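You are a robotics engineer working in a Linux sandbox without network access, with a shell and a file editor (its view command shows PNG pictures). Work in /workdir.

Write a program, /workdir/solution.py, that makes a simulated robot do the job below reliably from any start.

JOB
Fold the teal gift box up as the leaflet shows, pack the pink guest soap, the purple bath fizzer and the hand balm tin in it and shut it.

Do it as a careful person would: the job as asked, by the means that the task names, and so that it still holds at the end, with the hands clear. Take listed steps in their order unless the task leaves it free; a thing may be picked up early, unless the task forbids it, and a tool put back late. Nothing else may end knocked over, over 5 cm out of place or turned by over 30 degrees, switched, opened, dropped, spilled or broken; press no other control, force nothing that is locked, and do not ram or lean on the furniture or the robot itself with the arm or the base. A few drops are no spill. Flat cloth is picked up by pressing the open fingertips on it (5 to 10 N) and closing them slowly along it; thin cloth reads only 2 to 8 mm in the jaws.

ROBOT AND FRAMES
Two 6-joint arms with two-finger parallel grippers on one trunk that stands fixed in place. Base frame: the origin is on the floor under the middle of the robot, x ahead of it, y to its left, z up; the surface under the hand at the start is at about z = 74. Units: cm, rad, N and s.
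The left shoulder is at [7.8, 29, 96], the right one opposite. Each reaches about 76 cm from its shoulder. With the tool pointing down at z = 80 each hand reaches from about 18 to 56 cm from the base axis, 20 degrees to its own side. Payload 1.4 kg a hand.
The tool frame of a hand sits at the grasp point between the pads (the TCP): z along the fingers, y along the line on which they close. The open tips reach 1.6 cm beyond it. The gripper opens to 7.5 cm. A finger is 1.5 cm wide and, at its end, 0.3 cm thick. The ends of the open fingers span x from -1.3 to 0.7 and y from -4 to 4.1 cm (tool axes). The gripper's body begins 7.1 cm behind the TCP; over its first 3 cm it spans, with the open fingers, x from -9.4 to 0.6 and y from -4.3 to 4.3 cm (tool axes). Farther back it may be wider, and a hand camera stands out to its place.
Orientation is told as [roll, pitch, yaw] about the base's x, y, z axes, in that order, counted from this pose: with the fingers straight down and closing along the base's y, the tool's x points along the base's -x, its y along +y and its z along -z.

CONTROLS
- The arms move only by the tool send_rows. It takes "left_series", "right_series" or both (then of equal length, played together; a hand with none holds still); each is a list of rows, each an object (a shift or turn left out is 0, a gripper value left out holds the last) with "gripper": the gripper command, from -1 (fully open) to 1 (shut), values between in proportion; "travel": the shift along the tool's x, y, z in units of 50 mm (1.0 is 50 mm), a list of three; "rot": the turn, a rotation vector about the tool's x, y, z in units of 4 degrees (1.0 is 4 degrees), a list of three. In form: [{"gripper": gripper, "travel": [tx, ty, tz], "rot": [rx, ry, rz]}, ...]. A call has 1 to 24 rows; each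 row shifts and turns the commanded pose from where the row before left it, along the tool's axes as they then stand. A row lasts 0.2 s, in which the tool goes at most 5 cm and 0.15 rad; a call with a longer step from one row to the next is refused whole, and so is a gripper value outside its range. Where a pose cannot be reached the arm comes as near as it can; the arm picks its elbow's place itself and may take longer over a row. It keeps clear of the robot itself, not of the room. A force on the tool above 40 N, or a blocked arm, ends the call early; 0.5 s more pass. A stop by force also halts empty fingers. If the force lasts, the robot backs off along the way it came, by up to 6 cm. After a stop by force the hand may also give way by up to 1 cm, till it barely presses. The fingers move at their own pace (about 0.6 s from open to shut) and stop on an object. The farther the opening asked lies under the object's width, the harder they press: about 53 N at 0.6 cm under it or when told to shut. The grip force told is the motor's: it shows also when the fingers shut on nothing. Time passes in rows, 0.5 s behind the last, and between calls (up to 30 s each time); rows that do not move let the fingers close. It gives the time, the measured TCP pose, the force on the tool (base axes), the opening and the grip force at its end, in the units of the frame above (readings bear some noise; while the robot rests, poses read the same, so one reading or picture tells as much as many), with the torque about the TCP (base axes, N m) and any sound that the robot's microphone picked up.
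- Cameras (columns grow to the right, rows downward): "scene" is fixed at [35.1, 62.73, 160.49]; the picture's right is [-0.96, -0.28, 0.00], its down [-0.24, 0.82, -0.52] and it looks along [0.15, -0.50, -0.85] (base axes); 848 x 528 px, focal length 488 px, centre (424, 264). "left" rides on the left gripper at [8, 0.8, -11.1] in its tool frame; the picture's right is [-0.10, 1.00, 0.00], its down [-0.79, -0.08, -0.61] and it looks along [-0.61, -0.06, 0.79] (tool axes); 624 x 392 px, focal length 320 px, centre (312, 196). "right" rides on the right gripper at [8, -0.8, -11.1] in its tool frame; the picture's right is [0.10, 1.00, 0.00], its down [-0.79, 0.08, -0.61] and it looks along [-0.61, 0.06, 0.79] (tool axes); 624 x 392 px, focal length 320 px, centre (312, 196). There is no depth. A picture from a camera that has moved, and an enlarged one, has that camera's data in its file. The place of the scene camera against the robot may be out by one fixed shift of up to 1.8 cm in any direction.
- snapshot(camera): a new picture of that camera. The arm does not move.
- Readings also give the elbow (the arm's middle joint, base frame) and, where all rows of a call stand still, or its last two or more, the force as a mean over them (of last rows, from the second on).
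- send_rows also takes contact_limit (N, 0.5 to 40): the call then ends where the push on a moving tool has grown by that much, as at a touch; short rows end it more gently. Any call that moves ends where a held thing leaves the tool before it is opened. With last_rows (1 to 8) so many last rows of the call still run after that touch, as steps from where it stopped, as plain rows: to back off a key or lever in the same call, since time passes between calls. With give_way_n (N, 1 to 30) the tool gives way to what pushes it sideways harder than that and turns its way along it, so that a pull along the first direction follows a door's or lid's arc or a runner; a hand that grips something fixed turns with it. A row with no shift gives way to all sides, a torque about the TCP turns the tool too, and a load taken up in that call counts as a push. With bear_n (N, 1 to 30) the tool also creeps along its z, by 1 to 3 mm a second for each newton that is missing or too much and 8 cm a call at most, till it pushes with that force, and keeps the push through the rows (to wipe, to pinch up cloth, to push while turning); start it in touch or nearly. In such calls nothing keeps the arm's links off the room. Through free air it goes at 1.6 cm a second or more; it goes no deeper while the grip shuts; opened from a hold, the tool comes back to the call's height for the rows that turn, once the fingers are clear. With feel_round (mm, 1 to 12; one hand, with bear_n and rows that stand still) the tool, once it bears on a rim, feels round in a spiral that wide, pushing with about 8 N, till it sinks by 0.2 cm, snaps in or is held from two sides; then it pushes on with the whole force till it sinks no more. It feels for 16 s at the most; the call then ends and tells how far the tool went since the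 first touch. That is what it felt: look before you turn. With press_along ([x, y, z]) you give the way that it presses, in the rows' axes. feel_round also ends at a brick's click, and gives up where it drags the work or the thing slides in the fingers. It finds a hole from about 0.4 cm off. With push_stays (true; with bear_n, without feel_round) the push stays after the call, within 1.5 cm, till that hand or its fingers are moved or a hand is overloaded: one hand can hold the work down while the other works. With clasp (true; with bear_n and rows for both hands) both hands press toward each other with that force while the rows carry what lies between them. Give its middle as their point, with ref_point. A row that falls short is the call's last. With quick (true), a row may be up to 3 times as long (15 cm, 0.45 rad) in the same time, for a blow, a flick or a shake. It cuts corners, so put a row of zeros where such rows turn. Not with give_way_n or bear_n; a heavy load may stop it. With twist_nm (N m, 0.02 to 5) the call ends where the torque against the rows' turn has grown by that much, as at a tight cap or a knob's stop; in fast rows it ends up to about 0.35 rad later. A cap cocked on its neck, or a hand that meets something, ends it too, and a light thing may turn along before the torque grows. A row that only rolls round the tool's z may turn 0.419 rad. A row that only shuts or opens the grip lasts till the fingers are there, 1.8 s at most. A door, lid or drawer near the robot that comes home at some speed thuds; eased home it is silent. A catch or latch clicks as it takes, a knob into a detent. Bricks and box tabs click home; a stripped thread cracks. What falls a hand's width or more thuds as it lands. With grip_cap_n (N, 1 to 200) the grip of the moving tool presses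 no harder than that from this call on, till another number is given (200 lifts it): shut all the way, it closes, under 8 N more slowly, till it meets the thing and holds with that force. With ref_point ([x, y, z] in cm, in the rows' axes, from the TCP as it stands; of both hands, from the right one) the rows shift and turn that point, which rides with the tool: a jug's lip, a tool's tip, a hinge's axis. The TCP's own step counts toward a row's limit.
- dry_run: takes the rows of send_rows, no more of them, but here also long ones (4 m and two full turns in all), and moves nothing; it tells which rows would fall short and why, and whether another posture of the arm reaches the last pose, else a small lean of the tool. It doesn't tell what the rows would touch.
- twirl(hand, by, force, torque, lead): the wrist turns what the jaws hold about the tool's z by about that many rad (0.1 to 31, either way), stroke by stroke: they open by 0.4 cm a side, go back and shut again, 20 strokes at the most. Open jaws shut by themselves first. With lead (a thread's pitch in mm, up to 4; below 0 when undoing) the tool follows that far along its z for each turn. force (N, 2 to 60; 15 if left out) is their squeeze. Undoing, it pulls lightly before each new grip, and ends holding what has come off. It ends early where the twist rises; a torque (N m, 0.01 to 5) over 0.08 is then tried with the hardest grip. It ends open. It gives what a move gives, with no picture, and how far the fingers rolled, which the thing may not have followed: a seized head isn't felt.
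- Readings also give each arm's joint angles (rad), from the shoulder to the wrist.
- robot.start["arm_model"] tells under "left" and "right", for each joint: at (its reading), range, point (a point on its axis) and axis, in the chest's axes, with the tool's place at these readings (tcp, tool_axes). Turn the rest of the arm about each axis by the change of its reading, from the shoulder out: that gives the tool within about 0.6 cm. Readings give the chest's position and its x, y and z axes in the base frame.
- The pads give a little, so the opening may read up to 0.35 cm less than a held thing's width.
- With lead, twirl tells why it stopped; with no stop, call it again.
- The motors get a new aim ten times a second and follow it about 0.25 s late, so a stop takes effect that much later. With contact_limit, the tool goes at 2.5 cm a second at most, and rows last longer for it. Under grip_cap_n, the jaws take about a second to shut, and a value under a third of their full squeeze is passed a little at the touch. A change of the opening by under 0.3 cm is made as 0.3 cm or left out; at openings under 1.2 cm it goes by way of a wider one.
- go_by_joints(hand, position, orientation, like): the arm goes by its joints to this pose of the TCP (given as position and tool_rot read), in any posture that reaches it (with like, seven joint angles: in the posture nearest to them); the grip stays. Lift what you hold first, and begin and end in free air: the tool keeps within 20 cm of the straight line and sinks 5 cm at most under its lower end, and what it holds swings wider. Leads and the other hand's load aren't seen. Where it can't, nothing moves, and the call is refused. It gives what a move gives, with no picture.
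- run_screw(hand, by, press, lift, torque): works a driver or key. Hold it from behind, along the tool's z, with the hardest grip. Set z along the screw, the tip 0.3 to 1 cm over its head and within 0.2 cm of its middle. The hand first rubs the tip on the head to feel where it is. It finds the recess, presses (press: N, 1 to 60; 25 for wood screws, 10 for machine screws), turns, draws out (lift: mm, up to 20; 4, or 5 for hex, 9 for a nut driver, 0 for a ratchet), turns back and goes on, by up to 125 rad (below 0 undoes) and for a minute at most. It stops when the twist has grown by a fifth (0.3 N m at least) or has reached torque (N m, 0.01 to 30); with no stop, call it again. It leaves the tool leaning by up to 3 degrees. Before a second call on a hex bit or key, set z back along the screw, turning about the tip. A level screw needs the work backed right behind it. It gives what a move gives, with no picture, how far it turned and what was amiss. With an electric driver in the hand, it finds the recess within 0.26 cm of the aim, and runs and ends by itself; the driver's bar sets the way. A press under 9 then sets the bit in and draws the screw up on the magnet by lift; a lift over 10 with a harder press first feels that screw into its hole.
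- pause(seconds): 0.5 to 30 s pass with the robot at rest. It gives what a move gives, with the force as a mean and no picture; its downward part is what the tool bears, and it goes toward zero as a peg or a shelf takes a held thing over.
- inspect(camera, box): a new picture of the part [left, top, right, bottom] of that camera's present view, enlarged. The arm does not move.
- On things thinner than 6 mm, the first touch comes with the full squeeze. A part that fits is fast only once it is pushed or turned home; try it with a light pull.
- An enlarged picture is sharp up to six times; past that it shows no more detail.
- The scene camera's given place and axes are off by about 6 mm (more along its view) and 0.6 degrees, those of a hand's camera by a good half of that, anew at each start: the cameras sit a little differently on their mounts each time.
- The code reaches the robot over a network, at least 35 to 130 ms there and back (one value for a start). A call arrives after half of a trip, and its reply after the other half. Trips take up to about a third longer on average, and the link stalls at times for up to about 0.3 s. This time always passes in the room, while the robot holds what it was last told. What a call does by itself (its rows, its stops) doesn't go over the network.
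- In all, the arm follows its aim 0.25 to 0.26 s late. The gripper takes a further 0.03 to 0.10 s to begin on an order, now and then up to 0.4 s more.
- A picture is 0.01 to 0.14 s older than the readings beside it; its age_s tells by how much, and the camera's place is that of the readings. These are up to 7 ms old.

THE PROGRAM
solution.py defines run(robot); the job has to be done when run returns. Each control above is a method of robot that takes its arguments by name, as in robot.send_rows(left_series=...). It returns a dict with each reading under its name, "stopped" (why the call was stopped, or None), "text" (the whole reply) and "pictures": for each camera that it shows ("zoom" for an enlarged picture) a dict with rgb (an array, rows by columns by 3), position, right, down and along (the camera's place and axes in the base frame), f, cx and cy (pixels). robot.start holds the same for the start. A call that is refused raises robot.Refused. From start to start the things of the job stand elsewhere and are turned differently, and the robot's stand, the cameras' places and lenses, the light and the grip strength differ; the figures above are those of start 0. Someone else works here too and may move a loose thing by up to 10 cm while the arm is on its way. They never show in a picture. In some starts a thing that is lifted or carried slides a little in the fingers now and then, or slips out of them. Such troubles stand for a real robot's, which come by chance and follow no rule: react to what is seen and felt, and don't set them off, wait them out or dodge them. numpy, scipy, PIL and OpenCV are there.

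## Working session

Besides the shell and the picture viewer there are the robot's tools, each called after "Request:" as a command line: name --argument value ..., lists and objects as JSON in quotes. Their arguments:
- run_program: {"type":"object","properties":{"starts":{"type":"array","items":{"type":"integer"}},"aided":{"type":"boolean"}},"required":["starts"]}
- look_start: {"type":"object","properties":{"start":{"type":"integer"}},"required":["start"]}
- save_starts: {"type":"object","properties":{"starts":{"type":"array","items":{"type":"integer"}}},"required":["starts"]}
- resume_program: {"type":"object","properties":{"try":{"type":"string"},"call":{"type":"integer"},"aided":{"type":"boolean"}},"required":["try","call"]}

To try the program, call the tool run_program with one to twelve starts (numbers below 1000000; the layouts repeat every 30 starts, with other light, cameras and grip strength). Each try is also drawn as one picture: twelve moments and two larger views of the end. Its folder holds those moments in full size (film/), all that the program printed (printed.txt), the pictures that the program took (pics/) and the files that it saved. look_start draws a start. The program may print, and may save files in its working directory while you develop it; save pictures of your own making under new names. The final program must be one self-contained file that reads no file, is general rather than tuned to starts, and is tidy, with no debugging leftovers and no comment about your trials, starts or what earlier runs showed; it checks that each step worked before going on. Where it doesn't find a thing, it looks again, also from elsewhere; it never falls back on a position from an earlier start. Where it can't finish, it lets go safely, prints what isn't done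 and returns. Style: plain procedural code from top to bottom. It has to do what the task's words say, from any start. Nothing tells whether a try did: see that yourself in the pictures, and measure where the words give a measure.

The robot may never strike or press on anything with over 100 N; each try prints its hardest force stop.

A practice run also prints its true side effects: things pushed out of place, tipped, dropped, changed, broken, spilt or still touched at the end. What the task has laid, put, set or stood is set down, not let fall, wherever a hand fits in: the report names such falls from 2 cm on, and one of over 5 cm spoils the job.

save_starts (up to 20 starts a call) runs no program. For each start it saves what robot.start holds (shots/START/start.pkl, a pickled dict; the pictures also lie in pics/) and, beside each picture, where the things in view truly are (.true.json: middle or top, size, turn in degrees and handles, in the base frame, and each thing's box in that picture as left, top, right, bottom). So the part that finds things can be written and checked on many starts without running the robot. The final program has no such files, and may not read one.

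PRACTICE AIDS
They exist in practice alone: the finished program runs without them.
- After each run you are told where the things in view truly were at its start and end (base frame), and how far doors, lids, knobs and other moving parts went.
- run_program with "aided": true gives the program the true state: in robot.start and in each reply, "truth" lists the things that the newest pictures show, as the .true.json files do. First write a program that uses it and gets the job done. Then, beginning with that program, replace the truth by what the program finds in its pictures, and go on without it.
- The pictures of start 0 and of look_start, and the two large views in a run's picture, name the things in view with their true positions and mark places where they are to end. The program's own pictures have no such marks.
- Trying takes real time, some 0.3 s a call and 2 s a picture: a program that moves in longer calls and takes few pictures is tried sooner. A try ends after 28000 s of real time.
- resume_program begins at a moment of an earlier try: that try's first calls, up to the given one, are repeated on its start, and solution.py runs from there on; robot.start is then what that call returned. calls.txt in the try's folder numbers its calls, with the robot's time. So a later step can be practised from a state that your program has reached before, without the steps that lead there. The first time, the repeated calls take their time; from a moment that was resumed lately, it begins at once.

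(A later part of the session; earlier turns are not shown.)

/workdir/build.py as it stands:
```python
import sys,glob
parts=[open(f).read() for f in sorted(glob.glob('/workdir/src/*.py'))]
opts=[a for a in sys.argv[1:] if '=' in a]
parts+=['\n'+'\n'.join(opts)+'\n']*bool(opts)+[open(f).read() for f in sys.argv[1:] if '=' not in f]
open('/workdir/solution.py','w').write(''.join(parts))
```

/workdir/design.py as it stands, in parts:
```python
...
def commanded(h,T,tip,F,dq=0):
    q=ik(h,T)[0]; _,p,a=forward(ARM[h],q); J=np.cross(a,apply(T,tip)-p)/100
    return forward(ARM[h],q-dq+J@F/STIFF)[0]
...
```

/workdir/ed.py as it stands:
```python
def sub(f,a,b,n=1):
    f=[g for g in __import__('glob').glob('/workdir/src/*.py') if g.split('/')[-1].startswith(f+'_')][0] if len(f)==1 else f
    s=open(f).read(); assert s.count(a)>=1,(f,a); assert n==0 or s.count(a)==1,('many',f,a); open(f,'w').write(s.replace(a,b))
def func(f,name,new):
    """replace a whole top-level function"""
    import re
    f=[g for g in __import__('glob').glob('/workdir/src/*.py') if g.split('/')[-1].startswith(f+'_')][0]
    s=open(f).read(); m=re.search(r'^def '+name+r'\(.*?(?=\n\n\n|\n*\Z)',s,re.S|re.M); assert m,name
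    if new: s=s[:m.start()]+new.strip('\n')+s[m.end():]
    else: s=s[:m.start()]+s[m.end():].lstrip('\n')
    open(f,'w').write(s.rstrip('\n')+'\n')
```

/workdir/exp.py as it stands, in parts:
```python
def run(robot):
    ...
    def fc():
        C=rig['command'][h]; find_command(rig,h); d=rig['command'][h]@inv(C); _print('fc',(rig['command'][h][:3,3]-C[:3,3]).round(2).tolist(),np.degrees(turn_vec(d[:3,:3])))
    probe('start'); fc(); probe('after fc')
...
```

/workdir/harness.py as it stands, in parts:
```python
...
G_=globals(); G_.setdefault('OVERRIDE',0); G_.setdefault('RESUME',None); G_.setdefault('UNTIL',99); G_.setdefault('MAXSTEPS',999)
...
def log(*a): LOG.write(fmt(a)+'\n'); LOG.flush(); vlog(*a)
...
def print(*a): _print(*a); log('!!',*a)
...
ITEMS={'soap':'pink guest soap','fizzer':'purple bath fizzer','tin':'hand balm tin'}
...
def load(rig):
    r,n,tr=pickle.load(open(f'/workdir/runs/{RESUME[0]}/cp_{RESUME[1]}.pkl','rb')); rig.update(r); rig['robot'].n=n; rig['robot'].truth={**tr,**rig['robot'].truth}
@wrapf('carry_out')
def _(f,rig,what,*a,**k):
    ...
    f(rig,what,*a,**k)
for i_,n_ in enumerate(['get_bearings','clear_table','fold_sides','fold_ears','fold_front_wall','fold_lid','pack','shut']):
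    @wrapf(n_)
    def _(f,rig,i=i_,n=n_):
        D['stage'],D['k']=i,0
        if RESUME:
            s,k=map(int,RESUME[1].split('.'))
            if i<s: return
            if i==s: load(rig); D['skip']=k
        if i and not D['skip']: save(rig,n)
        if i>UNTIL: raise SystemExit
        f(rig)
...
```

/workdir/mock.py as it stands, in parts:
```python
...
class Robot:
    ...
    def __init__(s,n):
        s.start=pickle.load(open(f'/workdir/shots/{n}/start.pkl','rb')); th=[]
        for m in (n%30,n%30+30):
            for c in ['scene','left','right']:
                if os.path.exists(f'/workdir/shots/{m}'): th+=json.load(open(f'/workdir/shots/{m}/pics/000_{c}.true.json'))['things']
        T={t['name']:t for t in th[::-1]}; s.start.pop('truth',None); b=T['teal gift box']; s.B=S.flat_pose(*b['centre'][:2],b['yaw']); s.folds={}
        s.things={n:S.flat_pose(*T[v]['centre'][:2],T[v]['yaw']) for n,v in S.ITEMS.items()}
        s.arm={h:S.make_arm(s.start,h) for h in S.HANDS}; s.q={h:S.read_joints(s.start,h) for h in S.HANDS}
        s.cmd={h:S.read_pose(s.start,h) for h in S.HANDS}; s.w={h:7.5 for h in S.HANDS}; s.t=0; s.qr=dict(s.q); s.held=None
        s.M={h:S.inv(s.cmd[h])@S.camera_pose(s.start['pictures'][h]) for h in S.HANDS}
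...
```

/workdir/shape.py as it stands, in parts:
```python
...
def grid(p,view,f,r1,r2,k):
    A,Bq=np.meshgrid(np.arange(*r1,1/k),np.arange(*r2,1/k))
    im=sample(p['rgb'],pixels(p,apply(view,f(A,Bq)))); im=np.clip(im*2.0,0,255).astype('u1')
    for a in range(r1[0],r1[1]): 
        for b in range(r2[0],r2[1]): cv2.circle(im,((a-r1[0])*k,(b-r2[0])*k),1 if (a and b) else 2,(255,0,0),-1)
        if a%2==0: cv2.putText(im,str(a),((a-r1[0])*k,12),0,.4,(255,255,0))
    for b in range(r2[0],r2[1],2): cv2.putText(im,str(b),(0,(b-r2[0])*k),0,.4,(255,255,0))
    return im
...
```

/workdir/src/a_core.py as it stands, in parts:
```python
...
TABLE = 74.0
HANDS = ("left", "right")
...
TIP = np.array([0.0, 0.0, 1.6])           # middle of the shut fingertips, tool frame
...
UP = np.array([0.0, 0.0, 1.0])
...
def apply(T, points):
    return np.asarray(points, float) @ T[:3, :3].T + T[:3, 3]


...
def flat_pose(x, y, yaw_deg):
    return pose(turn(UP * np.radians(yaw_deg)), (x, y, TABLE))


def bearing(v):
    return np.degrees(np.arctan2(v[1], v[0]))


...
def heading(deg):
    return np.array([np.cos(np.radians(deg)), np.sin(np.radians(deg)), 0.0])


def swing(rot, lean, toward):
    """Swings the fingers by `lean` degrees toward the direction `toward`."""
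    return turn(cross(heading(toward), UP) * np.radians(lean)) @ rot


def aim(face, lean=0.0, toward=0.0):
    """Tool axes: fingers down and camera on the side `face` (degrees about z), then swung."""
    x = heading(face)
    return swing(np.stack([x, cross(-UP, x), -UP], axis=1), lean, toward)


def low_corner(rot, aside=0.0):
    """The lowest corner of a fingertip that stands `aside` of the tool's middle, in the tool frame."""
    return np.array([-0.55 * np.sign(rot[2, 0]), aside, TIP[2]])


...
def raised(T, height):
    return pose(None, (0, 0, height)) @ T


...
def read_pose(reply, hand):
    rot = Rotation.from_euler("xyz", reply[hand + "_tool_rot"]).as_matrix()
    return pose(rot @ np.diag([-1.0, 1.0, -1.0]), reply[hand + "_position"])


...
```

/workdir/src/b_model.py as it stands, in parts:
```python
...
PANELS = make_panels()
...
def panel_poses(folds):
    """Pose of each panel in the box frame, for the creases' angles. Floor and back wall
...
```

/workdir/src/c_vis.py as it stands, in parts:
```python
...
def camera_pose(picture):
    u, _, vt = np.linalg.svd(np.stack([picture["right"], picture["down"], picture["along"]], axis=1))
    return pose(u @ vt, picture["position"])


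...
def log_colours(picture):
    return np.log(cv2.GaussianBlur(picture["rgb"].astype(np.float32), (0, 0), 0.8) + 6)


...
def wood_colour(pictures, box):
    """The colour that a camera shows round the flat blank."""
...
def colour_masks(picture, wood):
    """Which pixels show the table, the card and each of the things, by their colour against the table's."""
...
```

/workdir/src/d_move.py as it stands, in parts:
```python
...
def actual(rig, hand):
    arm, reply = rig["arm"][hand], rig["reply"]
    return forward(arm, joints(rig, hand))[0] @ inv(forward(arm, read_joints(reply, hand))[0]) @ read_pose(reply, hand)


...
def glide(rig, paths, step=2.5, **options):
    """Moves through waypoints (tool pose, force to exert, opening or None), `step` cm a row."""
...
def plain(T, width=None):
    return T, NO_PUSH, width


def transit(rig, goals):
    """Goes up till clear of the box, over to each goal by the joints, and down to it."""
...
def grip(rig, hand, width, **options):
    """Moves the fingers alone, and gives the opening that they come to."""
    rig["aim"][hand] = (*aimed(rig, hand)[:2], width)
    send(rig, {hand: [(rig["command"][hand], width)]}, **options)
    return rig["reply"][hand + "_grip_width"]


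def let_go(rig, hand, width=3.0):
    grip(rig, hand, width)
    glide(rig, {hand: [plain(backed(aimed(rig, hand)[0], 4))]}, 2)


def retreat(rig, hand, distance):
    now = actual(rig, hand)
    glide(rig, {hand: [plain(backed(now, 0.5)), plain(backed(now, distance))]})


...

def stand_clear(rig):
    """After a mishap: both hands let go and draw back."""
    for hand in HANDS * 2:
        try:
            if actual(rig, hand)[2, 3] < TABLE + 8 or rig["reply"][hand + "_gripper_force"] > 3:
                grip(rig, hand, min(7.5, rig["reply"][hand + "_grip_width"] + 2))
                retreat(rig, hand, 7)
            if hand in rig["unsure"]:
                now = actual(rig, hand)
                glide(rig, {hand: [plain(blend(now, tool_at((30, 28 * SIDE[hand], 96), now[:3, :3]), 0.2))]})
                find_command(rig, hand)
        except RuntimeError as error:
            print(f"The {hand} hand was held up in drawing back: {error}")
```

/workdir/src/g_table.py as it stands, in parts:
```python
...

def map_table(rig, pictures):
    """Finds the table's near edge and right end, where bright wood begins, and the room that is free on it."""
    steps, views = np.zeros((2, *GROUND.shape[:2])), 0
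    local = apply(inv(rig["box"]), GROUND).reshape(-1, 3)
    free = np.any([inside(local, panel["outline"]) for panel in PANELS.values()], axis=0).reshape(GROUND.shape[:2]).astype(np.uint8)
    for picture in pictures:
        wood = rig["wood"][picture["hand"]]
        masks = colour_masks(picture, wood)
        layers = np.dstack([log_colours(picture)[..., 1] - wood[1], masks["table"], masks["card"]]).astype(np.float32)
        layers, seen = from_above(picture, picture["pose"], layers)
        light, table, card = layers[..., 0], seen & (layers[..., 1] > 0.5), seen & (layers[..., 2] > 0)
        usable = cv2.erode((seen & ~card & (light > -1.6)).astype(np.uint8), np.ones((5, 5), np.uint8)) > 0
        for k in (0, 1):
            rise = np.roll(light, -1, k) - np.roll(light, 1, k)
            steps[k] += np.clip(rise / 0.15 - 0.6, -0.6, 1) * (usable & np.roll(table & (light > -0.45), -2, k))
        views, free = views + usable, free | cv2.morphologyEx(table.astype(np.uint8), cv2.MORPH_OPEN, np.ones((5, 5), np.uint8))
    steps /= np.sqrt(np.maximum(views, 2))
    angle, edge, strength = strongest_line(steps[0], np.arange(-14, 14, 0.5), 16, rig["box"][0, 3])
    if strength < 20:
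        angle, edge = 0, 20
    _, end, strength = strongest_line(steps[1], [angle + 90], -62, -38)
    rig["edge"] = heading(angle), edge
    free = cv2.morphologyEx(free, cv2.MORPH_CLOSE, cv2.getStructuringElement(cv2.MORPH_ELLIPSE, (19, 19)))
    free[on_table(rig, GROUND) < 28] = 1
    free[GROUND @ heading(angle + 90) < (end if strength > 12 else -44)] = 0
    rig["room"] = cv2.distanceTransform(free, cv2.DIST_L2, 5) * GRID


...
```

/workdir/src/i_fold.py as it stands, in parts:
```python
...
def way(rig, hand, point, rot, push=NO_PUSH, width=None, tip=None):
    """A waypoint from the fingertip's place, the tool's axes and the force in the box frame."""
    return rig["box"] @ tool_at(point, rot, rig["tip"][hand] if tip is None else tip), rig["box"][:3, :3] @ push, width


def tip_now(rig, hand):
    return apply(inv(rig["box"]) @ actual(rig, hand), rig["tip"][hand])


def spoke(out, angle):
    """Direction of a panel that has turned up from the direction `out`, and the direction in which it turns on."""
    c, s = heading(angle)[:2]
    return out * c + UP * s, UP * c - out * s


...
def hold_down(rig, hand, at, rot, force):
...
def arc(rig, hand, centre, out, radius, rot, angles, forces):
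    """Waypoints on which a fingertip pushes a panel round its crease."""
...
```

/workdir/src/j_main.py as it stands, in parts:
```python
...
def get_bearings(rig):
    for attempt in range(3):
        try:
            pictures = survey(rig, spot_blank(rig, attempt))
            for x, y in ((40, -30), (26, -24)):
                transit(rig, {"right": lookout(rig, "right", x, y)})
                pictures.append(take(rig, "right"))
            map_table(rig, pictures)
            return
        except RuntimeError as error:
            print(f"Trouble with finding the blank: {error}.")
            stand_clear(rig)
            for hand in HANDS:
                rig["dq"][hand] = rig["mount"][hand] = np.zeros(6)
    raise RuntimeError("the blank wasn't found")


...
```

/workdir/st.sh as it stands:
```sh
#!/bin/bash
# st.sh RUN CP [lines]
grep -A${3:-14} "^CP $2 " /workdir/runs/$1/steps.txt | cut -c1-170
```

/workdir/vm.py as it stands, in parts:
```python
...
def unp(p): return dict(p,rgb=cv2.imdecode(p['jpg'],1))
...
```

```bash
cd /workdir && python3 - <<'P'
from ed import *
func('d','find_command','''
def stay(rig, hand):
    """Tells the arm to stand where it is, so that its commanded pose is known again after a stop."""
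    reply = rig["reply"]
    try:
        rig["reply"] = rig["robot"].go_by_joints(hand=hand, position=list(reply[hand + "_position"]),
                                                 orientation=list(reply[hand + "_tool_rot"]), like=list(reply[hand + "_joint angles"]))
    except rig["robot"].Refused:
        return
    rig["command"][hand] = read_pose(reply, hand)
    rig["aim"].pop(hand, None)
    rig["unsure"].discard(hand)
''')
func('d','stand_clear','''
def stand_clear(rig):
    """After a mishap: both hands let go and draw back."""
    for hand in ("right", "left") * 2:
        try:
            if hand in rig["unsure"]:
                stay(rig, hand)
            if actual(rig, hand)[2, 3] < TABLE + 8 or rig["reply"][hand + "_gripper_force"] > 3 or hand in rig["unsure"]:
                opening = rig["reply"][hand + "_grip_width"]
                grip(rig, hand, min(7.5, opening + 3.5) if opening > 0.1 else 1.2)
                retreat(rig, hand, 8)
        except RuntimeError as error:
            print(f"The {hand} hand was held up in drawing back: {error}")
    for hand in list(rig["unsure"]):
        stay(rig, hand)
''')
func('i','fold_front','''
def raise_front(rig):
    """Pushes the inner wall up and over, which takes the front wall and its top along. The right hand stays on it, open."""
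    hand, folds, rot = "right", rig["folds"], swing(aim(180, 25, 90), 8, 0)

    def on_inner(front, v, gap, moment=0):
        T = panel_poses({**folds, "front": front})["inner"]
        point = apply(T, (1.5 - front / 23, v, -gap))
        lever = max(3, (PANELS["front"]["crease"] - point) @ T[:3, 1])
        return way(rig, hand, (*point[:2], max(point[2], 0.3)), rot, T[:3, 2] * moment / lever + T[:3, 1] * moment / 14, 0)

    hold_down(rig, "left", (2, 2), aim(90, 40, 270), 22)
    rig["tip"][hand] = TIP
    begin = folds["front"]
    start = on_inner(begin, -22 if begin < 25 else -18.5, 3)
    transit(rig, {hand: plain(raised(start[0], 2), 0)})
    glide(rig, {hand: [start, on_inner(begin, -17.4, 1.5)]
                + [on_inner(a, np.interp(a, (50, 84), (-17.4, -16.2)), 0, 22) for a in np.linspace(min(begin + 8, 80), 84, 8)]}, 1)
    top, up, rot = np.array([-2, -8.15, 5.43]), tip_now(rig, hand), aim(180, 14, 0)
    radius, begin = np.linalg.norm((up - top)[1:]), bearing((top[1] - up[1], up[2] - top[2])) % 360
    push = 3 * spoke(heading(270), begin)[1]
    glide(rig, {hand: [way(rig, hand, up, rot, push), way(rig, hand, up, rot, push, 7.5, low_corner(rot, 3.8))]}, 0.6)
    rig["tip"][hand] = low_corner(rot, 4)
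    radius = np.clip(radius, 2, 4)
    glide(rig, {hand: arc(rig, hand, top, heading(270), radius, rot, (min(begin, 165), 175), (22 / radius, 34 / radius))}, 1)


def fold_front(rig):
    """Raises the front wall, rolls its top over the ears and pinches the inner wall against it."""
    hand, rot = "right", aim(180, 14, 0)
    raise_front(rig)
    retreat(rig, "left", 12)
    for angle, force in ((5, 11), (30, 12), (50, 12), (65, 10), (72, 5), (72, 0)):
        v, z = (3.5 + angle / 90) * heading(-angle)[:2] + (-7.3, 5.5)
        width = v + 8.3 + np.interp(angle, (0, 72), (1, 0))
        rig["tip"][hand] = low_corner(rot, width / 2)
        try:
            glide(rig, {hand: [way(rig, hand, (-2.4, v, z), rot, -force * UP, width)]}, 0.5, grip_cap_n=55)
        except RuntimeError:                  # the card gives way between the jaws
            stay(rig, hand)
    down = tip_now(rig, hand)
    rig["tip"][hand] = low_corner(rot)
    glide(rig, {hand: [way(rig, hand, (down[0], -7.8, down[2]), rot, width=0)] * 3})
    if not 0.7 < grip(rig, hand, 0) < 1.3:
        raise RuntimeError("the inner wall didn't come down")
    let_go(rig, hand, 2.5)
''')
sub('harness.py',"rig['robot'].truth={**tr,**rig['robot'].truth}","rig['robot'].truth={**tr,**rig['robot'].truth}\n    if G_.get('STAY') and not D['skip']: [stay(rig,h) for h in HANDS]")
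sub('harness.py',"if i==s: load(rig); D['skip']=k","if i==s: D['skip']=k; load(rig)")
P
cat > rs.sh <<'P'
#!/bin/bash
# rs.sh RUN CP [opts]: builds for a resume and prints the call number
r=$1; c=$2; shift; shift; cd /workdir; python3 build.py OVERRIDE=1 "RESUME=('$r','$c')" "$@" harness.py; grep "^CP $c " runs/$r/log.txt
P
chmod +x rs.sh; ./rs.sh 060_start30 4.2
```

```text
CP 4.2 call 218 t471 the front wall
```

Request:
resume_program --try "060_start30" --call 218 --aided true

```text
start 30: the program ran to its end; ended at 922 s after 204 calls; force stops 0; side effects: none; picture: runs/062_start30/film.png
truly, at the start (base frame, cm): teal gift box middle [43.5, 18.0, 74.1], turned -11.0 degrees; pink guest soap middle [41.5, -5.8, 75.2], turned 159.0 degrees; teal gift box inside top [43.5, 18.2, 74.3], turned -11.0 degrees; purple bath fizzer middle [43.3, -21.9, 75.1], turned -155.0 degrees; hand balm tin middle [57.3, -14.0, 75.0], turned -154.0 degrees; teal gift box left front ear middle [29.3, 9.9, 74.1], turned to -0.0 degrees (shut 90.0, open 0.0); teal gift box left side middle [31.4, 20.4, 74.1], turned to 0.0 degrees (shut 90.0, open 0.0); teal gift box front wall middle [41.4, 7.4, 74.1], turned to -0.0 degrees (shut 90.0, open 0.0); teal gift box wall top middle [40.8, 4.5, 74.1], turned to -0.0 degrees (shut 90.0, open 0.0); teal gift box inner wall middle [40.2, 1.6, 74.1], turned to -0.0 degrees (shut 90.0, open 0.0); teal gift box left back ear middle [33.6, 31.0, 74.1], turned to 0.0 degrees (shut 90.0, open 0.0); teal gift box back wall middle [45.6, 28.6, 74.1], turned to -0.0 degrees (shut 90.0, open 0.0); teal gift box right front ear middle [53.5, 5.0, 74.1], turned to -0.0 degrees (shut 90.0, open 0.0); teal gift box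 right side middle [55.6, 15.6, 74.1], turned to 0.0 degrees (shut 90.0, open 0.0); teal gift box left lid wing middle [36.7, 41.3, 74.1], turned to 0.0 degrees (shut 90.0, open 0.0); teal gift box right back ear middle [57.7, 26.1, 74.1], turned to 0.0 degrees (shut 90.0, open 0.0)
truly, at the end (base frame, cm): teal gift box middle [40.0, -6.6, 74.1], turned 8.0 degrees; pink guest soap middle [39.0, -3.5, 75.5], turned -172.0 degrees; teal gift box inside top [39.9, -6.4, 74.3], turned 8.0 degrees; purple bath fizzer middle [45.5, -7.0, 75.4], turned -153.0 degrees; hand balm tin middle [35.8, -34.6, 75.0], turned 160.0 degrees; teal gift box lid flap middle [36.3, 20.7, 83.9], turned to 62.5 degrees (shut 90.0, open 0.0); teal gift box left lid wing middle [28.4, 11.8, 81.0], turned to 95.0 degrees (shut 90.0, open 0.0); teal gift box lid middle [37.3, 13.4, 79.0], turned to -1.3 degrees (shut 90.0, open 0.0); teal gift box wall top middle [41.0, -14.4, 79.5], turned to 80.2 degrees (shut 90.0, open 0.0); teal gift box right lid wing middle [46.1, 14.2, 81.0], turned to 98.6 degrees (shut 90.0, open 0.0); teal gift box left side middle [30.3, -7.9, 76.8], turned to 88.7 degrees (shut 90.0, open 0.0); teal gift box front wall middle [41.1, -14.7, 76.8], turned to 89.5 degrees (shut 90.0, open 0.0); teal gift box inner wall middle [41.0, -14.0, 77.0], turned to 98.9 degrees (shut 90.0, open 0.0); teal gift box left back ear middle [32.1, 0.6, 76.9], turned to 82.3 degrees (shut 90.0, open 0.0); teal gift box back wall middle [38.5, 3.9, 75.2], turned to 22.5 degrees (shut 90.0, open 0.0); teal gift box right back ear middle [45.6, 2.5, 76.9], turned to 80.6 degrees (shut 90.0, open 0.0)
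truly, parts that move: teal gift box left front ear turns from 90 (shut) to 0 (open) degrees: -0 at the start, -74.8 to 143.6 on the way, 89.6 at the end; teal gift box left side turns from 90 (shut) to 0 (open) degrees: 0 at the start, 0 to 160.5 on the way, 88.7 at the end; teal gift box front wall turns from 90 (shut) to 0 (open) degrees: -0 at the start, -1.4 to 90.6 on the way, 89.5 at the end; teal gift box wall top turns from 90 (shut) to 0 (open) degrees: -0 at the start, -0.1 to 97 on the way, 80.2 at the end; teal gift box inner wall turns from 90 (shut) to 0 (open) degrees: -0 at the start, -0 to 110 on the way, 98.9 at the end; teal gift box left back ear turns from 90 (shut) to 0 (open) degrees: 0 at the start, -74.8 to 158.8 on the way, 82.3 at the end; teal gift box back wall turns from 90 (shut) to 0 (open) degrees: -0 at the start, -0.5 to 69.8 on the way, 22.5 at the end; teal gift box right front ear turns from 90 (shut) to 0 (open) degrees: -0 at the start, -77.9 to 125.3 on the way, 89.6 at the end
Stopped, since the tin didn't get to its place. Not done: packing, shutting the box.
```

```bash
cd /workdir && cat > lg.sh <<'P'
#!/bin/bash
n=$(ls -d /workdir/runs/* | tail -1 | xargs basename | cut -d_ -f1); n=${1:-$n}
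for d in /workdir/runs/${n}*; do echo "== $d"; sed -E 's/stopped in row/row/; s/; the commanded.*//; s/array//' $d/log.txt | cut -c1-190; grep -A32 Traceback $d/printed.txt | tail -8; done
P
./lg.sh; ./st.sh 062_start30 4.2 24
```

```text
== /workdir/runs/062_start30
CP 4.2 call 218 t471 the front wall
 STOP 504.6 row 3 (right hand): the held thing left the tool
 look239 [39. -6.1] -5 ag0.97 err[0.1 -0.1] 0.9 front=90/90 top=82/70 inner=114/108
 OVERRIDE top
CP 4.3 call 239 t516 the tabs
 SOUND 536.1 heard: click, click
 look256 [39. -5.8] -5 ag0.97 err[0.1 0.] 0.2 front=88/90 top=71/80 inner=115/99
 OVERRIDE top
 OVERRIDE inner
CP 5.0 call 256 t542 fold_lid
CP 5.1 call 256 t542 starting a crease of the lid
 look267 [38.9 -6.1] -6 ag0.97 err[0. -0.2] 0.7
CP 5.2 call 267 t570 starting a crease of the lid
 look278 [38.8 -6.1] -6 ag0.97 err[0.1 -0.2] 0.7
CP 5.3 call 278 t599 starting a crease of the lid
 look289 [38.5 -6.] -6 ag0.97 err[-0.1 -0.2] 0.4
CP 5.4 call 289 t627 the back wall
 look298 [38.6 -6.] -6 ag0.98 err[-0.1 -0.2] 0.6 floor=29/28
CP 5.5 call 298 t655 a wing
 look316 [38.5 -5.8] -8 ag0.96 err[-0.2 0.1] -1.2 top=94/80 be-=105/82 fe+=129/90 wing-=75/95 flap=26/7 wing+=102/7
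 OVERRIDE back ear-
 OVERRIDE front ear+
 OVERRIDE wing-
 OVERRIDE flap
 OVERRIDE wing+
CP 5.6 call 316 t692 a wing
 look325 [39.7 -8.4] 5 ag0.95 err[-0.2 -0.6] -1.1 top=94/80
 look343 [39.8 -8.1] 6 ag0.96 err[-0.2 -0.3] -0.3 top=94/80 wing+=103/99
CP 5.7 call 343 t747 the flap
 look356 [39.6 -6.9] 7 ag0.95 err[-0.3 -0.2] -0.0 top=94/80 flap=71/62
 OVERRIDE flap
CP 5.8 call 356 t774 setting the tray down
 look365 [39.5 -7.1] 7 ag0.97 err[-0.1 -0.4] 0.1 top=94/80 back=18/22 floor=2/0
CP 6.0 call 365 t793 pack
 thing369 soap (([46.1, -33.8]), 0, 7847) err [0.2 -0.5 0.3]
 thing379 fizzer (([35.9, -33.8]), 0, 2374) err [0.2 -0.5 -0.]
 stroke right [54.8 -31.7] [45.4 -28.1] lean 8
 stroke right [44.1 -28.] [35.1 -23.6] lean 8
 stroke right [35.2 -24.2] [44.5 -27.7] lean 8
 stroke right [38.6 -25.] [46.8 -30.7] lean 8
 stroke right [45.6 -29.6] [37.2 -24.2] lean 8
 stroke right [37.6 -24.8] [46.5 -29.3] lean 8
 stroke right [39.9 -26.3] [34.9 -34.9] lean 8
!! Stopped, since the tin didn't get to its place. Not done: packing, shutting the box.
END wall 468 cpu 10
CP 4.2 call 218 t471 the front wall
 479 hold_down:6 L[1.7 2.2 0.4] F[-0.9 0.1 -22.1] box[-0.2 0.1] -1 t0 fe-=80 side-=88 front=7 be-=83 fe+=80 side+=86 be+=80
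 488 raise_front:15 R[-1.1 -8.8 8.] F[-1. 1.6 -0.7] box[-0.2 0.1] -1 t0 fe-=89 side-=83 front=86 top=6 inner=5 fe+=89 side+=83
 492 raise_front:20 R[-1. -12.1 8.] F[1.1 1.8 0.6] box[-0.2 0.1] -1 t0 fe-=92 front=91 fe+=91
 494 raise_front:23 R[-1.6 -5.2 5.4] F[-0.2 0.2 -10.5] box[-0.2 0.1] -1 t0 side-=88 front=82 top=87 inner=13 side+=88
 496 retreat:2 L[1.3 9.7 9.3] F[0. 0.4 1.5] box[-0.2 0.1] -1 t0 top=89
 498 fold_front:10 R[-1.8 -5.8 4.9] F[-0.8 2.5 -12.4] box[-0.3 -0.4] -1 t0 fe-=89 side-=90 top=90 inner=18 fe+=89 side+=90
 500 fold_front:10 R[-3.2 -5.7 1.7] F[-0.9 -0.1 -4.1] box[-1. -1.6] -1 t0 front=88 top=96 inner=41
 502 fold_front:10 R[-3.4 -6.4 0.9] F[-0.4 0.3 -5.7] box[-1.2 -1.4] -0 t0 inner=51
 502 fold_front:10 R[-3.8 -7. 0.6] F[0.5 0.8 -6.] box[-1.4 -1.] 1 t0 inner=63
 STOP 504.6 stopped in row 3 (right hand): the held thing left the tool; the commanded pose is now the measured one
 505 fold_front:10 R[-3.2 -6.7 0.6] F[-0. 0. -0.4] box[-1.1 -0.2] 1 t0 top=78 inner=89
 507 fold_front:10 R[-2.9 -6.3 0.9] F[0.2 -0. 1.9] box[-0.7 0.] 2 t1 top=81 inner=85
 508 fold_front:15 R[-3.1 -7.8 0.8] F[0.2 -0.2 0.3] box[-0.9 0.4] -0 t0 front=90 top=71 inner=109
 grip right 0.84
 511 let_go:2 R[-4. -8. 4.5] F[-0.2 -0.3 1.8] box[-0.8 0.3] -0 t0 
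 look239 [39. -6.1] -5 ag0.97 err[0.1 -0.1] 0.9 front=90/90 top=82/70 inner=114/108
 OVERRIDE top
CP 4.3 call 239 t516 the tabs
 520 seat_tabs:6 R[-1.1 -7.6 2.2] F[0.4 0.1 -1.9] box[-0.1 0.1] -1 t0 
 grip right 0.87
 525 seat_tabs:10 R[-1.1 -7.8 1.9] F[1. 0.8 -16.3] box[-0.1 0.3] -1 t0 
 526 seat_tabs:10 R[-1.1 -7.8 1.9] F[1. 0.9 -20.2] box[-0.1 0.3] -1 t0 
 527 seat_tabs:10 R[-1. -7.8 1.9] F[1. 0.9 -23.8] box[-0.1 0.3] -1 t0 top=75 inner=105
 528 seat_tabs:11 R[-1.1 -7.9 1.9] F[0.1 0.3 -0.9] box[-0.1 0.3] -1 t0 
```

```bash
cd /workdir && ./st.sh 062_start30 4.3 16 | tail -10; cat > t.py <<'P'
from vm import *
import glob
L=[]
for f in ('060_start3/thing_037','060_start3/thing_041','060_start7/thing_050','060_start7/thing_064'):
    d=pickle.load(open(f'/workdir/runs/{f}.pkl','rb')); p=unp(d['pic']); m=colour_masks(p,d['wood'][p['hand']]); print(d['wood'][p['hand']].round(2).tolist())
    o=p['rgb']//3; o[m['table']]=(90,70,40); o[m['soap']]=(255,100,100); o[m['fizzer']]=(120,0,255); o[m['tin']]=(255,255,0); L.append(np.hstack([p['rgb'],o])[30:330])
cv2.imwrite('/workdir/a.png',np.vstack(L)[...,::-1])
P
python3 t.py
```

```text
 531 seat_tabs:6 R[3. -7.9 2.2] F[0.1 0.3 -1.6] box[-0.1 0.3] -1 t0 inner=103
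 grip right 0.91
 535 seat_tabs:10 R[2.9 -7.9 1.9] F[0.9 0.7 -15.5] box[-0.1 0.3] 0 t0 
 SOUND 536.1 heard: click, click
 536 seat_tabs:10 R[2.9 -7.9 1.8] F[0.8 0.6 -18.9] box[-0.1 0.3] 0 t0 top=80 inner=100
 537 seat_tabs:11 R[2.8 -7.9 1.9] F[0.1 0. -0.4] box[-0.1 0.3] 0 t0 
 look256 [39. -5.8] -5 ag0.97 err[0.1 0.] 0.2 front=88/90 top=71/80 inner=115/99
 OVERRIDE top
 OVERRIDE inner
CP 5.0 call 256 t542 fold_lid
[5.199999809265137, 5.099999904632568, 4.849999904632568]
[5.199999809265137, 5.099999904632568, 4.849999904632568]
[5.03000020980835, 4.829999923706055, 4.5]
[5.03000020980835, 4.829999923706055, 4.5]
```

View /workdir/a.png

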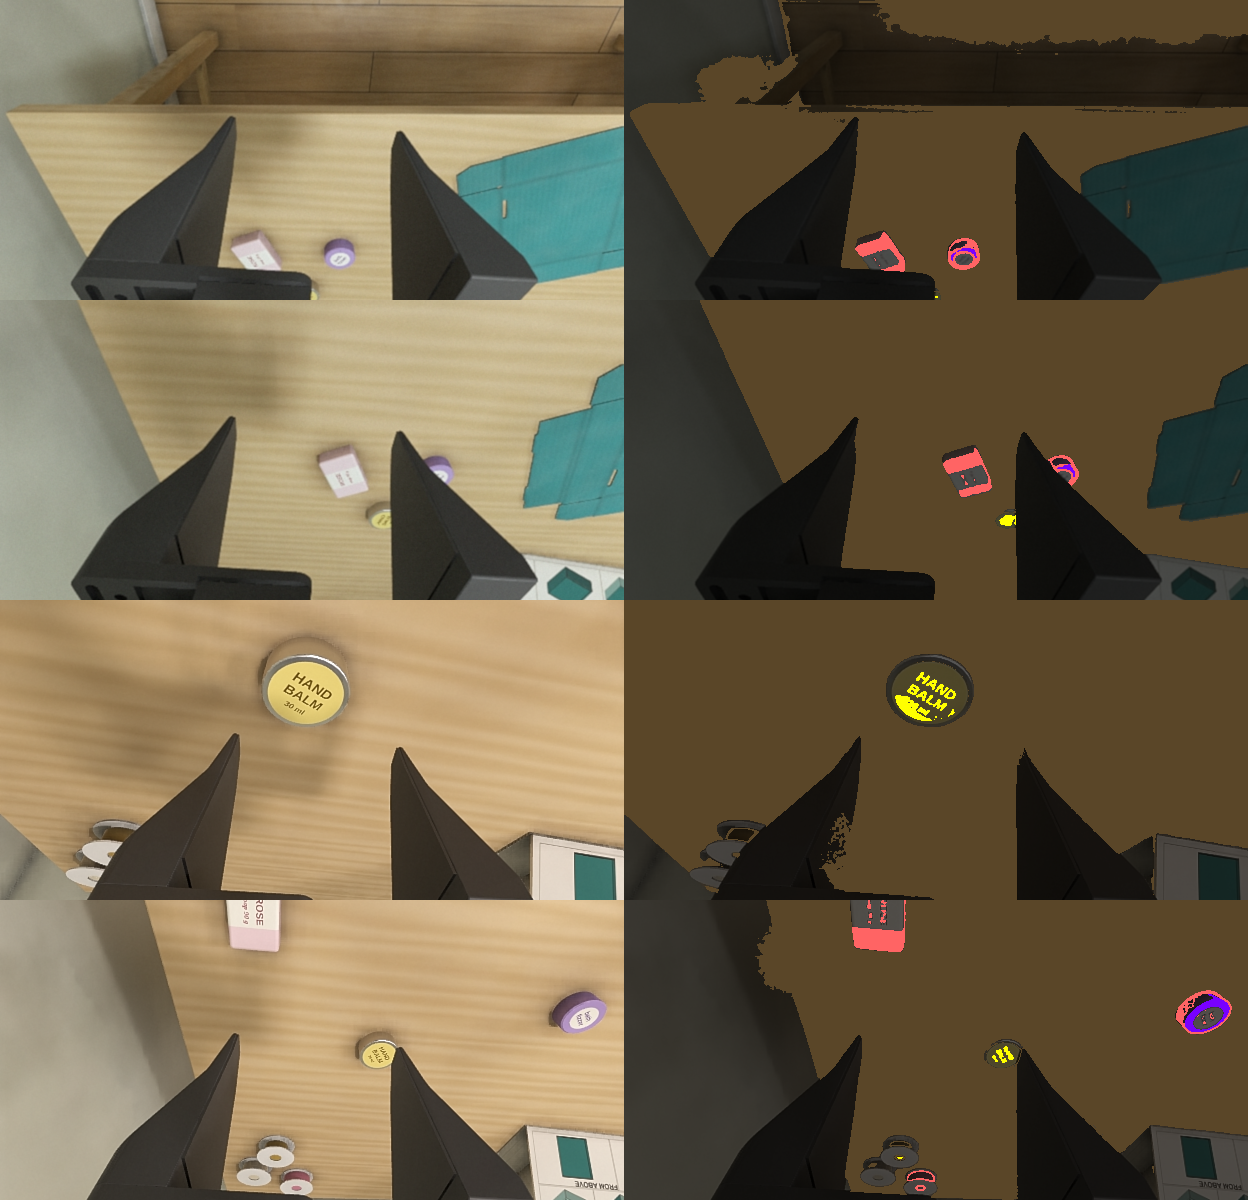

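```bash
cd /workdir && cat > t.py <<'P'
from vm import *
import glob,json
R_=[]
for sh_ in sorted(glob.glob('/workdir/shots/*'),key=lambda s:int(s.split('/')[-1])):
    st=pickle.load(open(sh_+'/start.pkl','rb'))
    for c in HANDS:
        p=st['pictures'][c]; C=log_colours(p); th={t['name']:t for t in json.load(open(f'{sh_}/pics/000_{c}.true.json'))['things']}
        if 'teal gift box' not in th: continue
        b=th['teal gift box']; B=flat_pose(*b['centre'][:2],b['yaw']); wood=wood_colour([dict(p,pose=camera_pose(p))],B)
        card=np.median(C[(C[...,1]-C[...,0])>.3],0)
        def ch(c): d=c-wood; bl=d[...,2]-d[...,0]; return np.stack([d[...,1]-d[...,0]-bl/3,bl,d[...,0]],-1)
        for n,v in S.ITEMS.items():
            if v not in th: continue
            k=[k for k in th[v] if 'box' in k or 'pix' in k][0]; l,t,r,bt=map(int,th[v][k]); X=ch(C[max(t,0):bt,max(l,0):r]).reshape(-1,3); X=X[X[:,2]>-.75]
            m=X[:,0]>.04 if n=='tin' else (X[:,0]<-.03)&(X[:,1]>.1)
            if m.sum()>150 and m.mean()>.2: R_.append((n,int(sh_.split('/')[-1]),*np.median(X[m],0),*ch(card),*np.percentile(X[m][:,1],(15,85))))
np.set_printoptions(precision=2)
import matplotlib; matplotlib.use('Agg'); import matplotlib.pyplot as plt
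f,ax=plt.subplots(1,2,figsize=(12,5))
for n,c in (('soap','r'),('fizzer','b'),('tin','y')):
    A=np.array([r[1:] for r in R_ if r[0]==n]); print(n,len(A),A[:,1:].min(0),A[:,1:].max(0))
    ax[0].scatter(A[:,2],A[:,1],c=c); ax[1].scatter(A[:,2]/A[:,5],A[:,1]/A[:,5],c=c)
[a.grid() for a in ax]; plt.tight_layout(); plt.savefig('/workdir/a.png',dpi=70)
P
python3 t.py 2>&1 | tail -5
```

```text
Traceback (most recent call last):
  File "/workdir/t.py", line 14, in <module>
    k=[k for k in th[v] if 'box' in k or 'pix' in k][0]; l,t,r,bt=map(int,th[v][k]); X=ch(C[max(t,0):bt,max(l,0):r]).reshape(-1,3); X=X[X[:,2]>-.75]
      ~~~~~~~~~~~~~~~~~~~~~~~~~~~~~~~~~~~~~~~~~~~~~~^^^
IndexError: list index out of range
```

```bash
cd /workdir; python3 -c "
import json; print([t for t in json.load(open('shots/0/pics/000_right.true.json'))['things'] if 'soap' in t['name']])"; python3 -c "import matplotlib" 
```

```text
[{'name': 'pink guest soap', 'centre': [41.5, -5.8, 75.2], 'size': [7.8, 5.0, 2.4], 'yaw': 159.0, 'tilt': 0, 'foot_top_z': [74.0, 76.4], 'box': [357, 115, 427, 187]}]Traceback (most recent call last):
  File "<string>", line 1, in <module>
    import matplotlib
ModuleNotFoundError: No module named 'matplotlib'
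```

```bash
cd /workdir && python3 - <<'P'
s=open('t.py').read()
s=s.replace("if v not in th: continue","if 'box' not in th.get(v,{}): continue")
s=s[:s.index('import matplotlib')]+'''im=np.full((500,1400,3),255,np.uint8)
for k in (0,1):
    for g in np.arange(-.6,1.11,.1): cv2.line(im,(int(700*k+260+g*380),0),(int(700*k+260+g*380),500),(0,0,0) if abs(g)<.01 else (220,220,220))
for g in np.arange(-.3,.31,.1): cv2.line(im,(0,int(220-g*700)),(1400,int(220-g*700)),(0,0,0) if abs(g)<.01 else (220,220,220))
for n,c in (('soap',(0,0,255)),('fizzer',(255,0,0)),('tin',(0,160,160))):
    A=np.array([r[1:] for r in R_ if r[0]==n]); print(n,len(A),A[:,1:].min(0),A[:,1:].max(0))
    for a in A:
        for k,s in ((0,1),(1,a[5])): cv2.circle(im,(int(700*k+260+a[2]/s*380),int(220-a[1]/s*700)),3,c,-1)
cv2.imwrite('/workdir/a.png',im)
'''
open('t.py','w').write(s)
P
python3 t.py 2>&1 | tail -5
```

```text
Traceback (most recent call last):
  File "/workdir/t.py", line 25, in <module>
    for k,s in ((0,1),(1,a[5])): cv2.circle(im,(int(700*k+260+a[2]/s*380),int(220-a[1]/s*700)),3,c,-1)
                                                ~~~^^^^^^^^^^^^^^^^^^^^^^
ValueError: cannot convert float NaN to integer
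```

View /workdir/a.png

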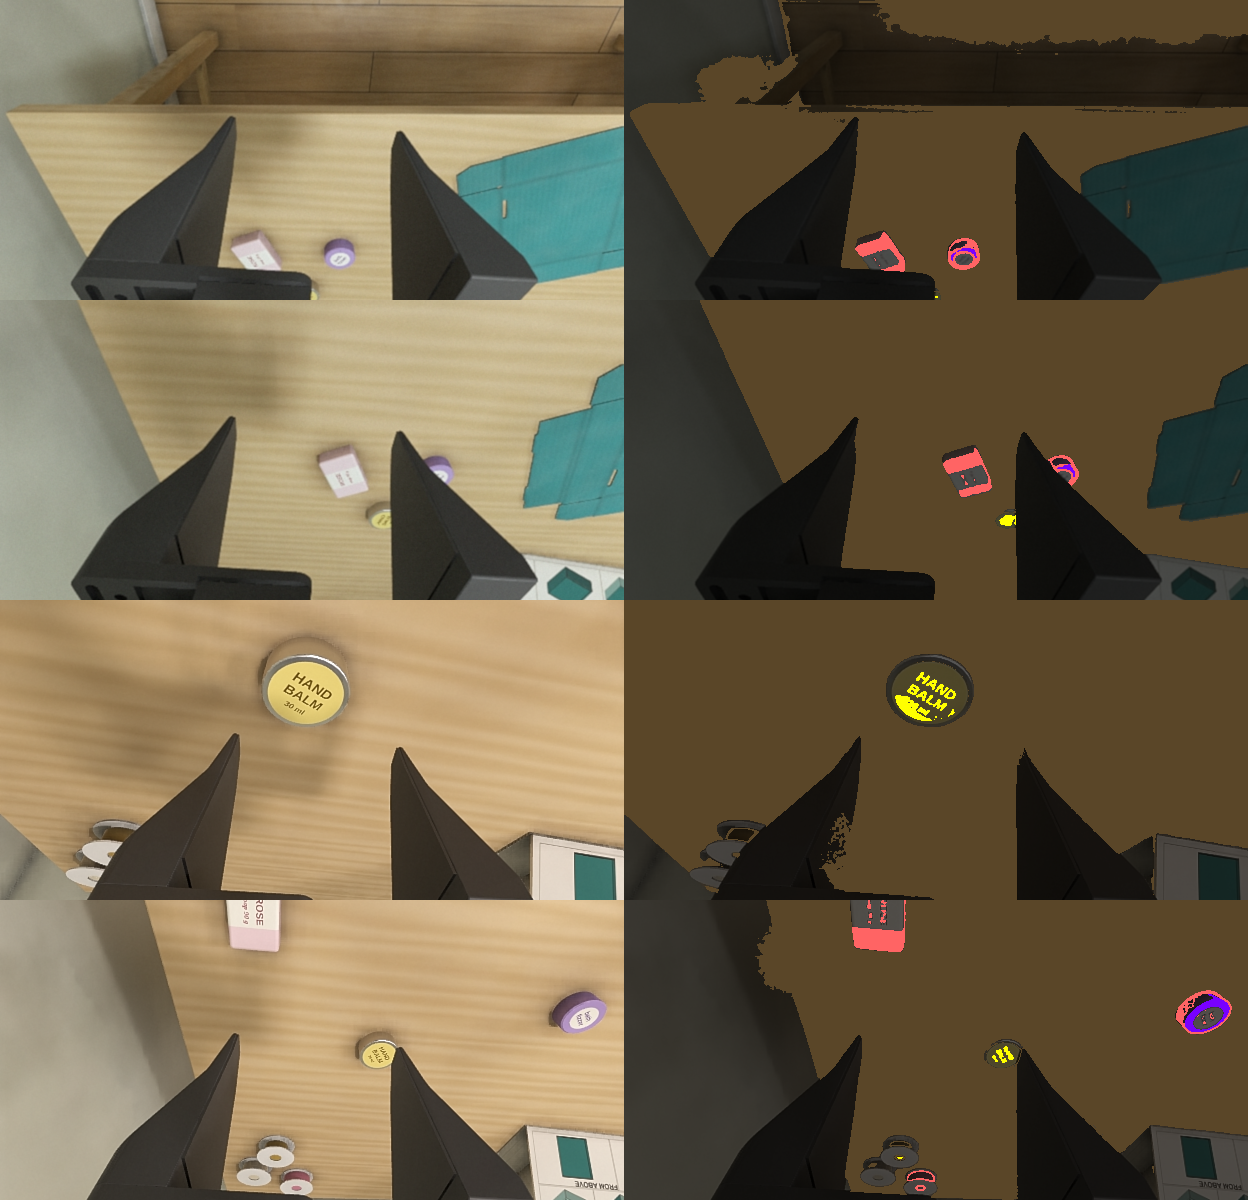

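```bash
cd /workdir && ls && wc -l src/*.py && cat ed.py build.py
```

```text
a.png
all.png
b.png
build.py
clear.py
d2.py
d3.py
d4.py
design.py
dev.py
ed.py
exp.py
exp_lid.py
exph.py
exph_old.py
harness.py
kin1.py
kin2.py
kin3.py
kk.py
lg.sh
mock.py
mockall.sh
mont.py
o1.txt
o2.txt
obs.pkl
obs2.pkl
old
pics
plat.py
rect.py
rect2.py
rs.sh
runs
shape.py
shots
solution.py
src
st.sh
start0
stiff.py
t.py
tips.py
vm.py
  179 src/a_core.py
   91 src/b_model.py
  160 src/c_vis.py
  207 src/d_move.py
  133 src/e_cal.py
  112 src/f_look.py
  172 src/g_table.py
  199 src/h_things.py
  338 src/i_fold.py
  102 src/j_main.py
 1693 total
def sub(f,a,b,n=1):
    f=[g for g in __import__('glob').glob('/workdir/src/*.py') if g.split('/')[-1].startswith(f+'_')][0] if len(f)==1 else f
    s=open(f).read(); assert s.count(a)>=1,(f,a); assert n==0 or s.count(a)==1,('many',f,a); open(f,'w').write(s.replace(a,b))
def func(f,name,new):
    """replace a whole top-level function"""
    import re
    f=[g for g in __import__('glob').glob('/workdir/src/*.py') if g.split('/')[-1].startswith(f+'_')][0]
    s=open(f).read(); m=re.search(r'^def '+name+r'\(.*?(?=\n\n\n|\n*\Z)',s,re.S|re.M); assert m,name
    if new: s=s[:m.start()]+new.strip('\n')+s[m.end():]
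    else: s=s[:m.start()]+s[m.end():].lstrip('\n')
    open(f,'w').write(s.rstrip('\n')+'\n')
import sys,glob
parts=[open(f).read() for f in sorted(glob.glob('/workdir/src/*.py'))]
opts=[a for a in sys.argv[1:] if '=' in a]
parts+=['\n'+'\n'.join(opts)+'\n']*bool(opts)+[open(f).read() for f in sys.argv[1:] if '=' not in f]
open('/workdir/solution.py','w').write(''.join(parts))
```

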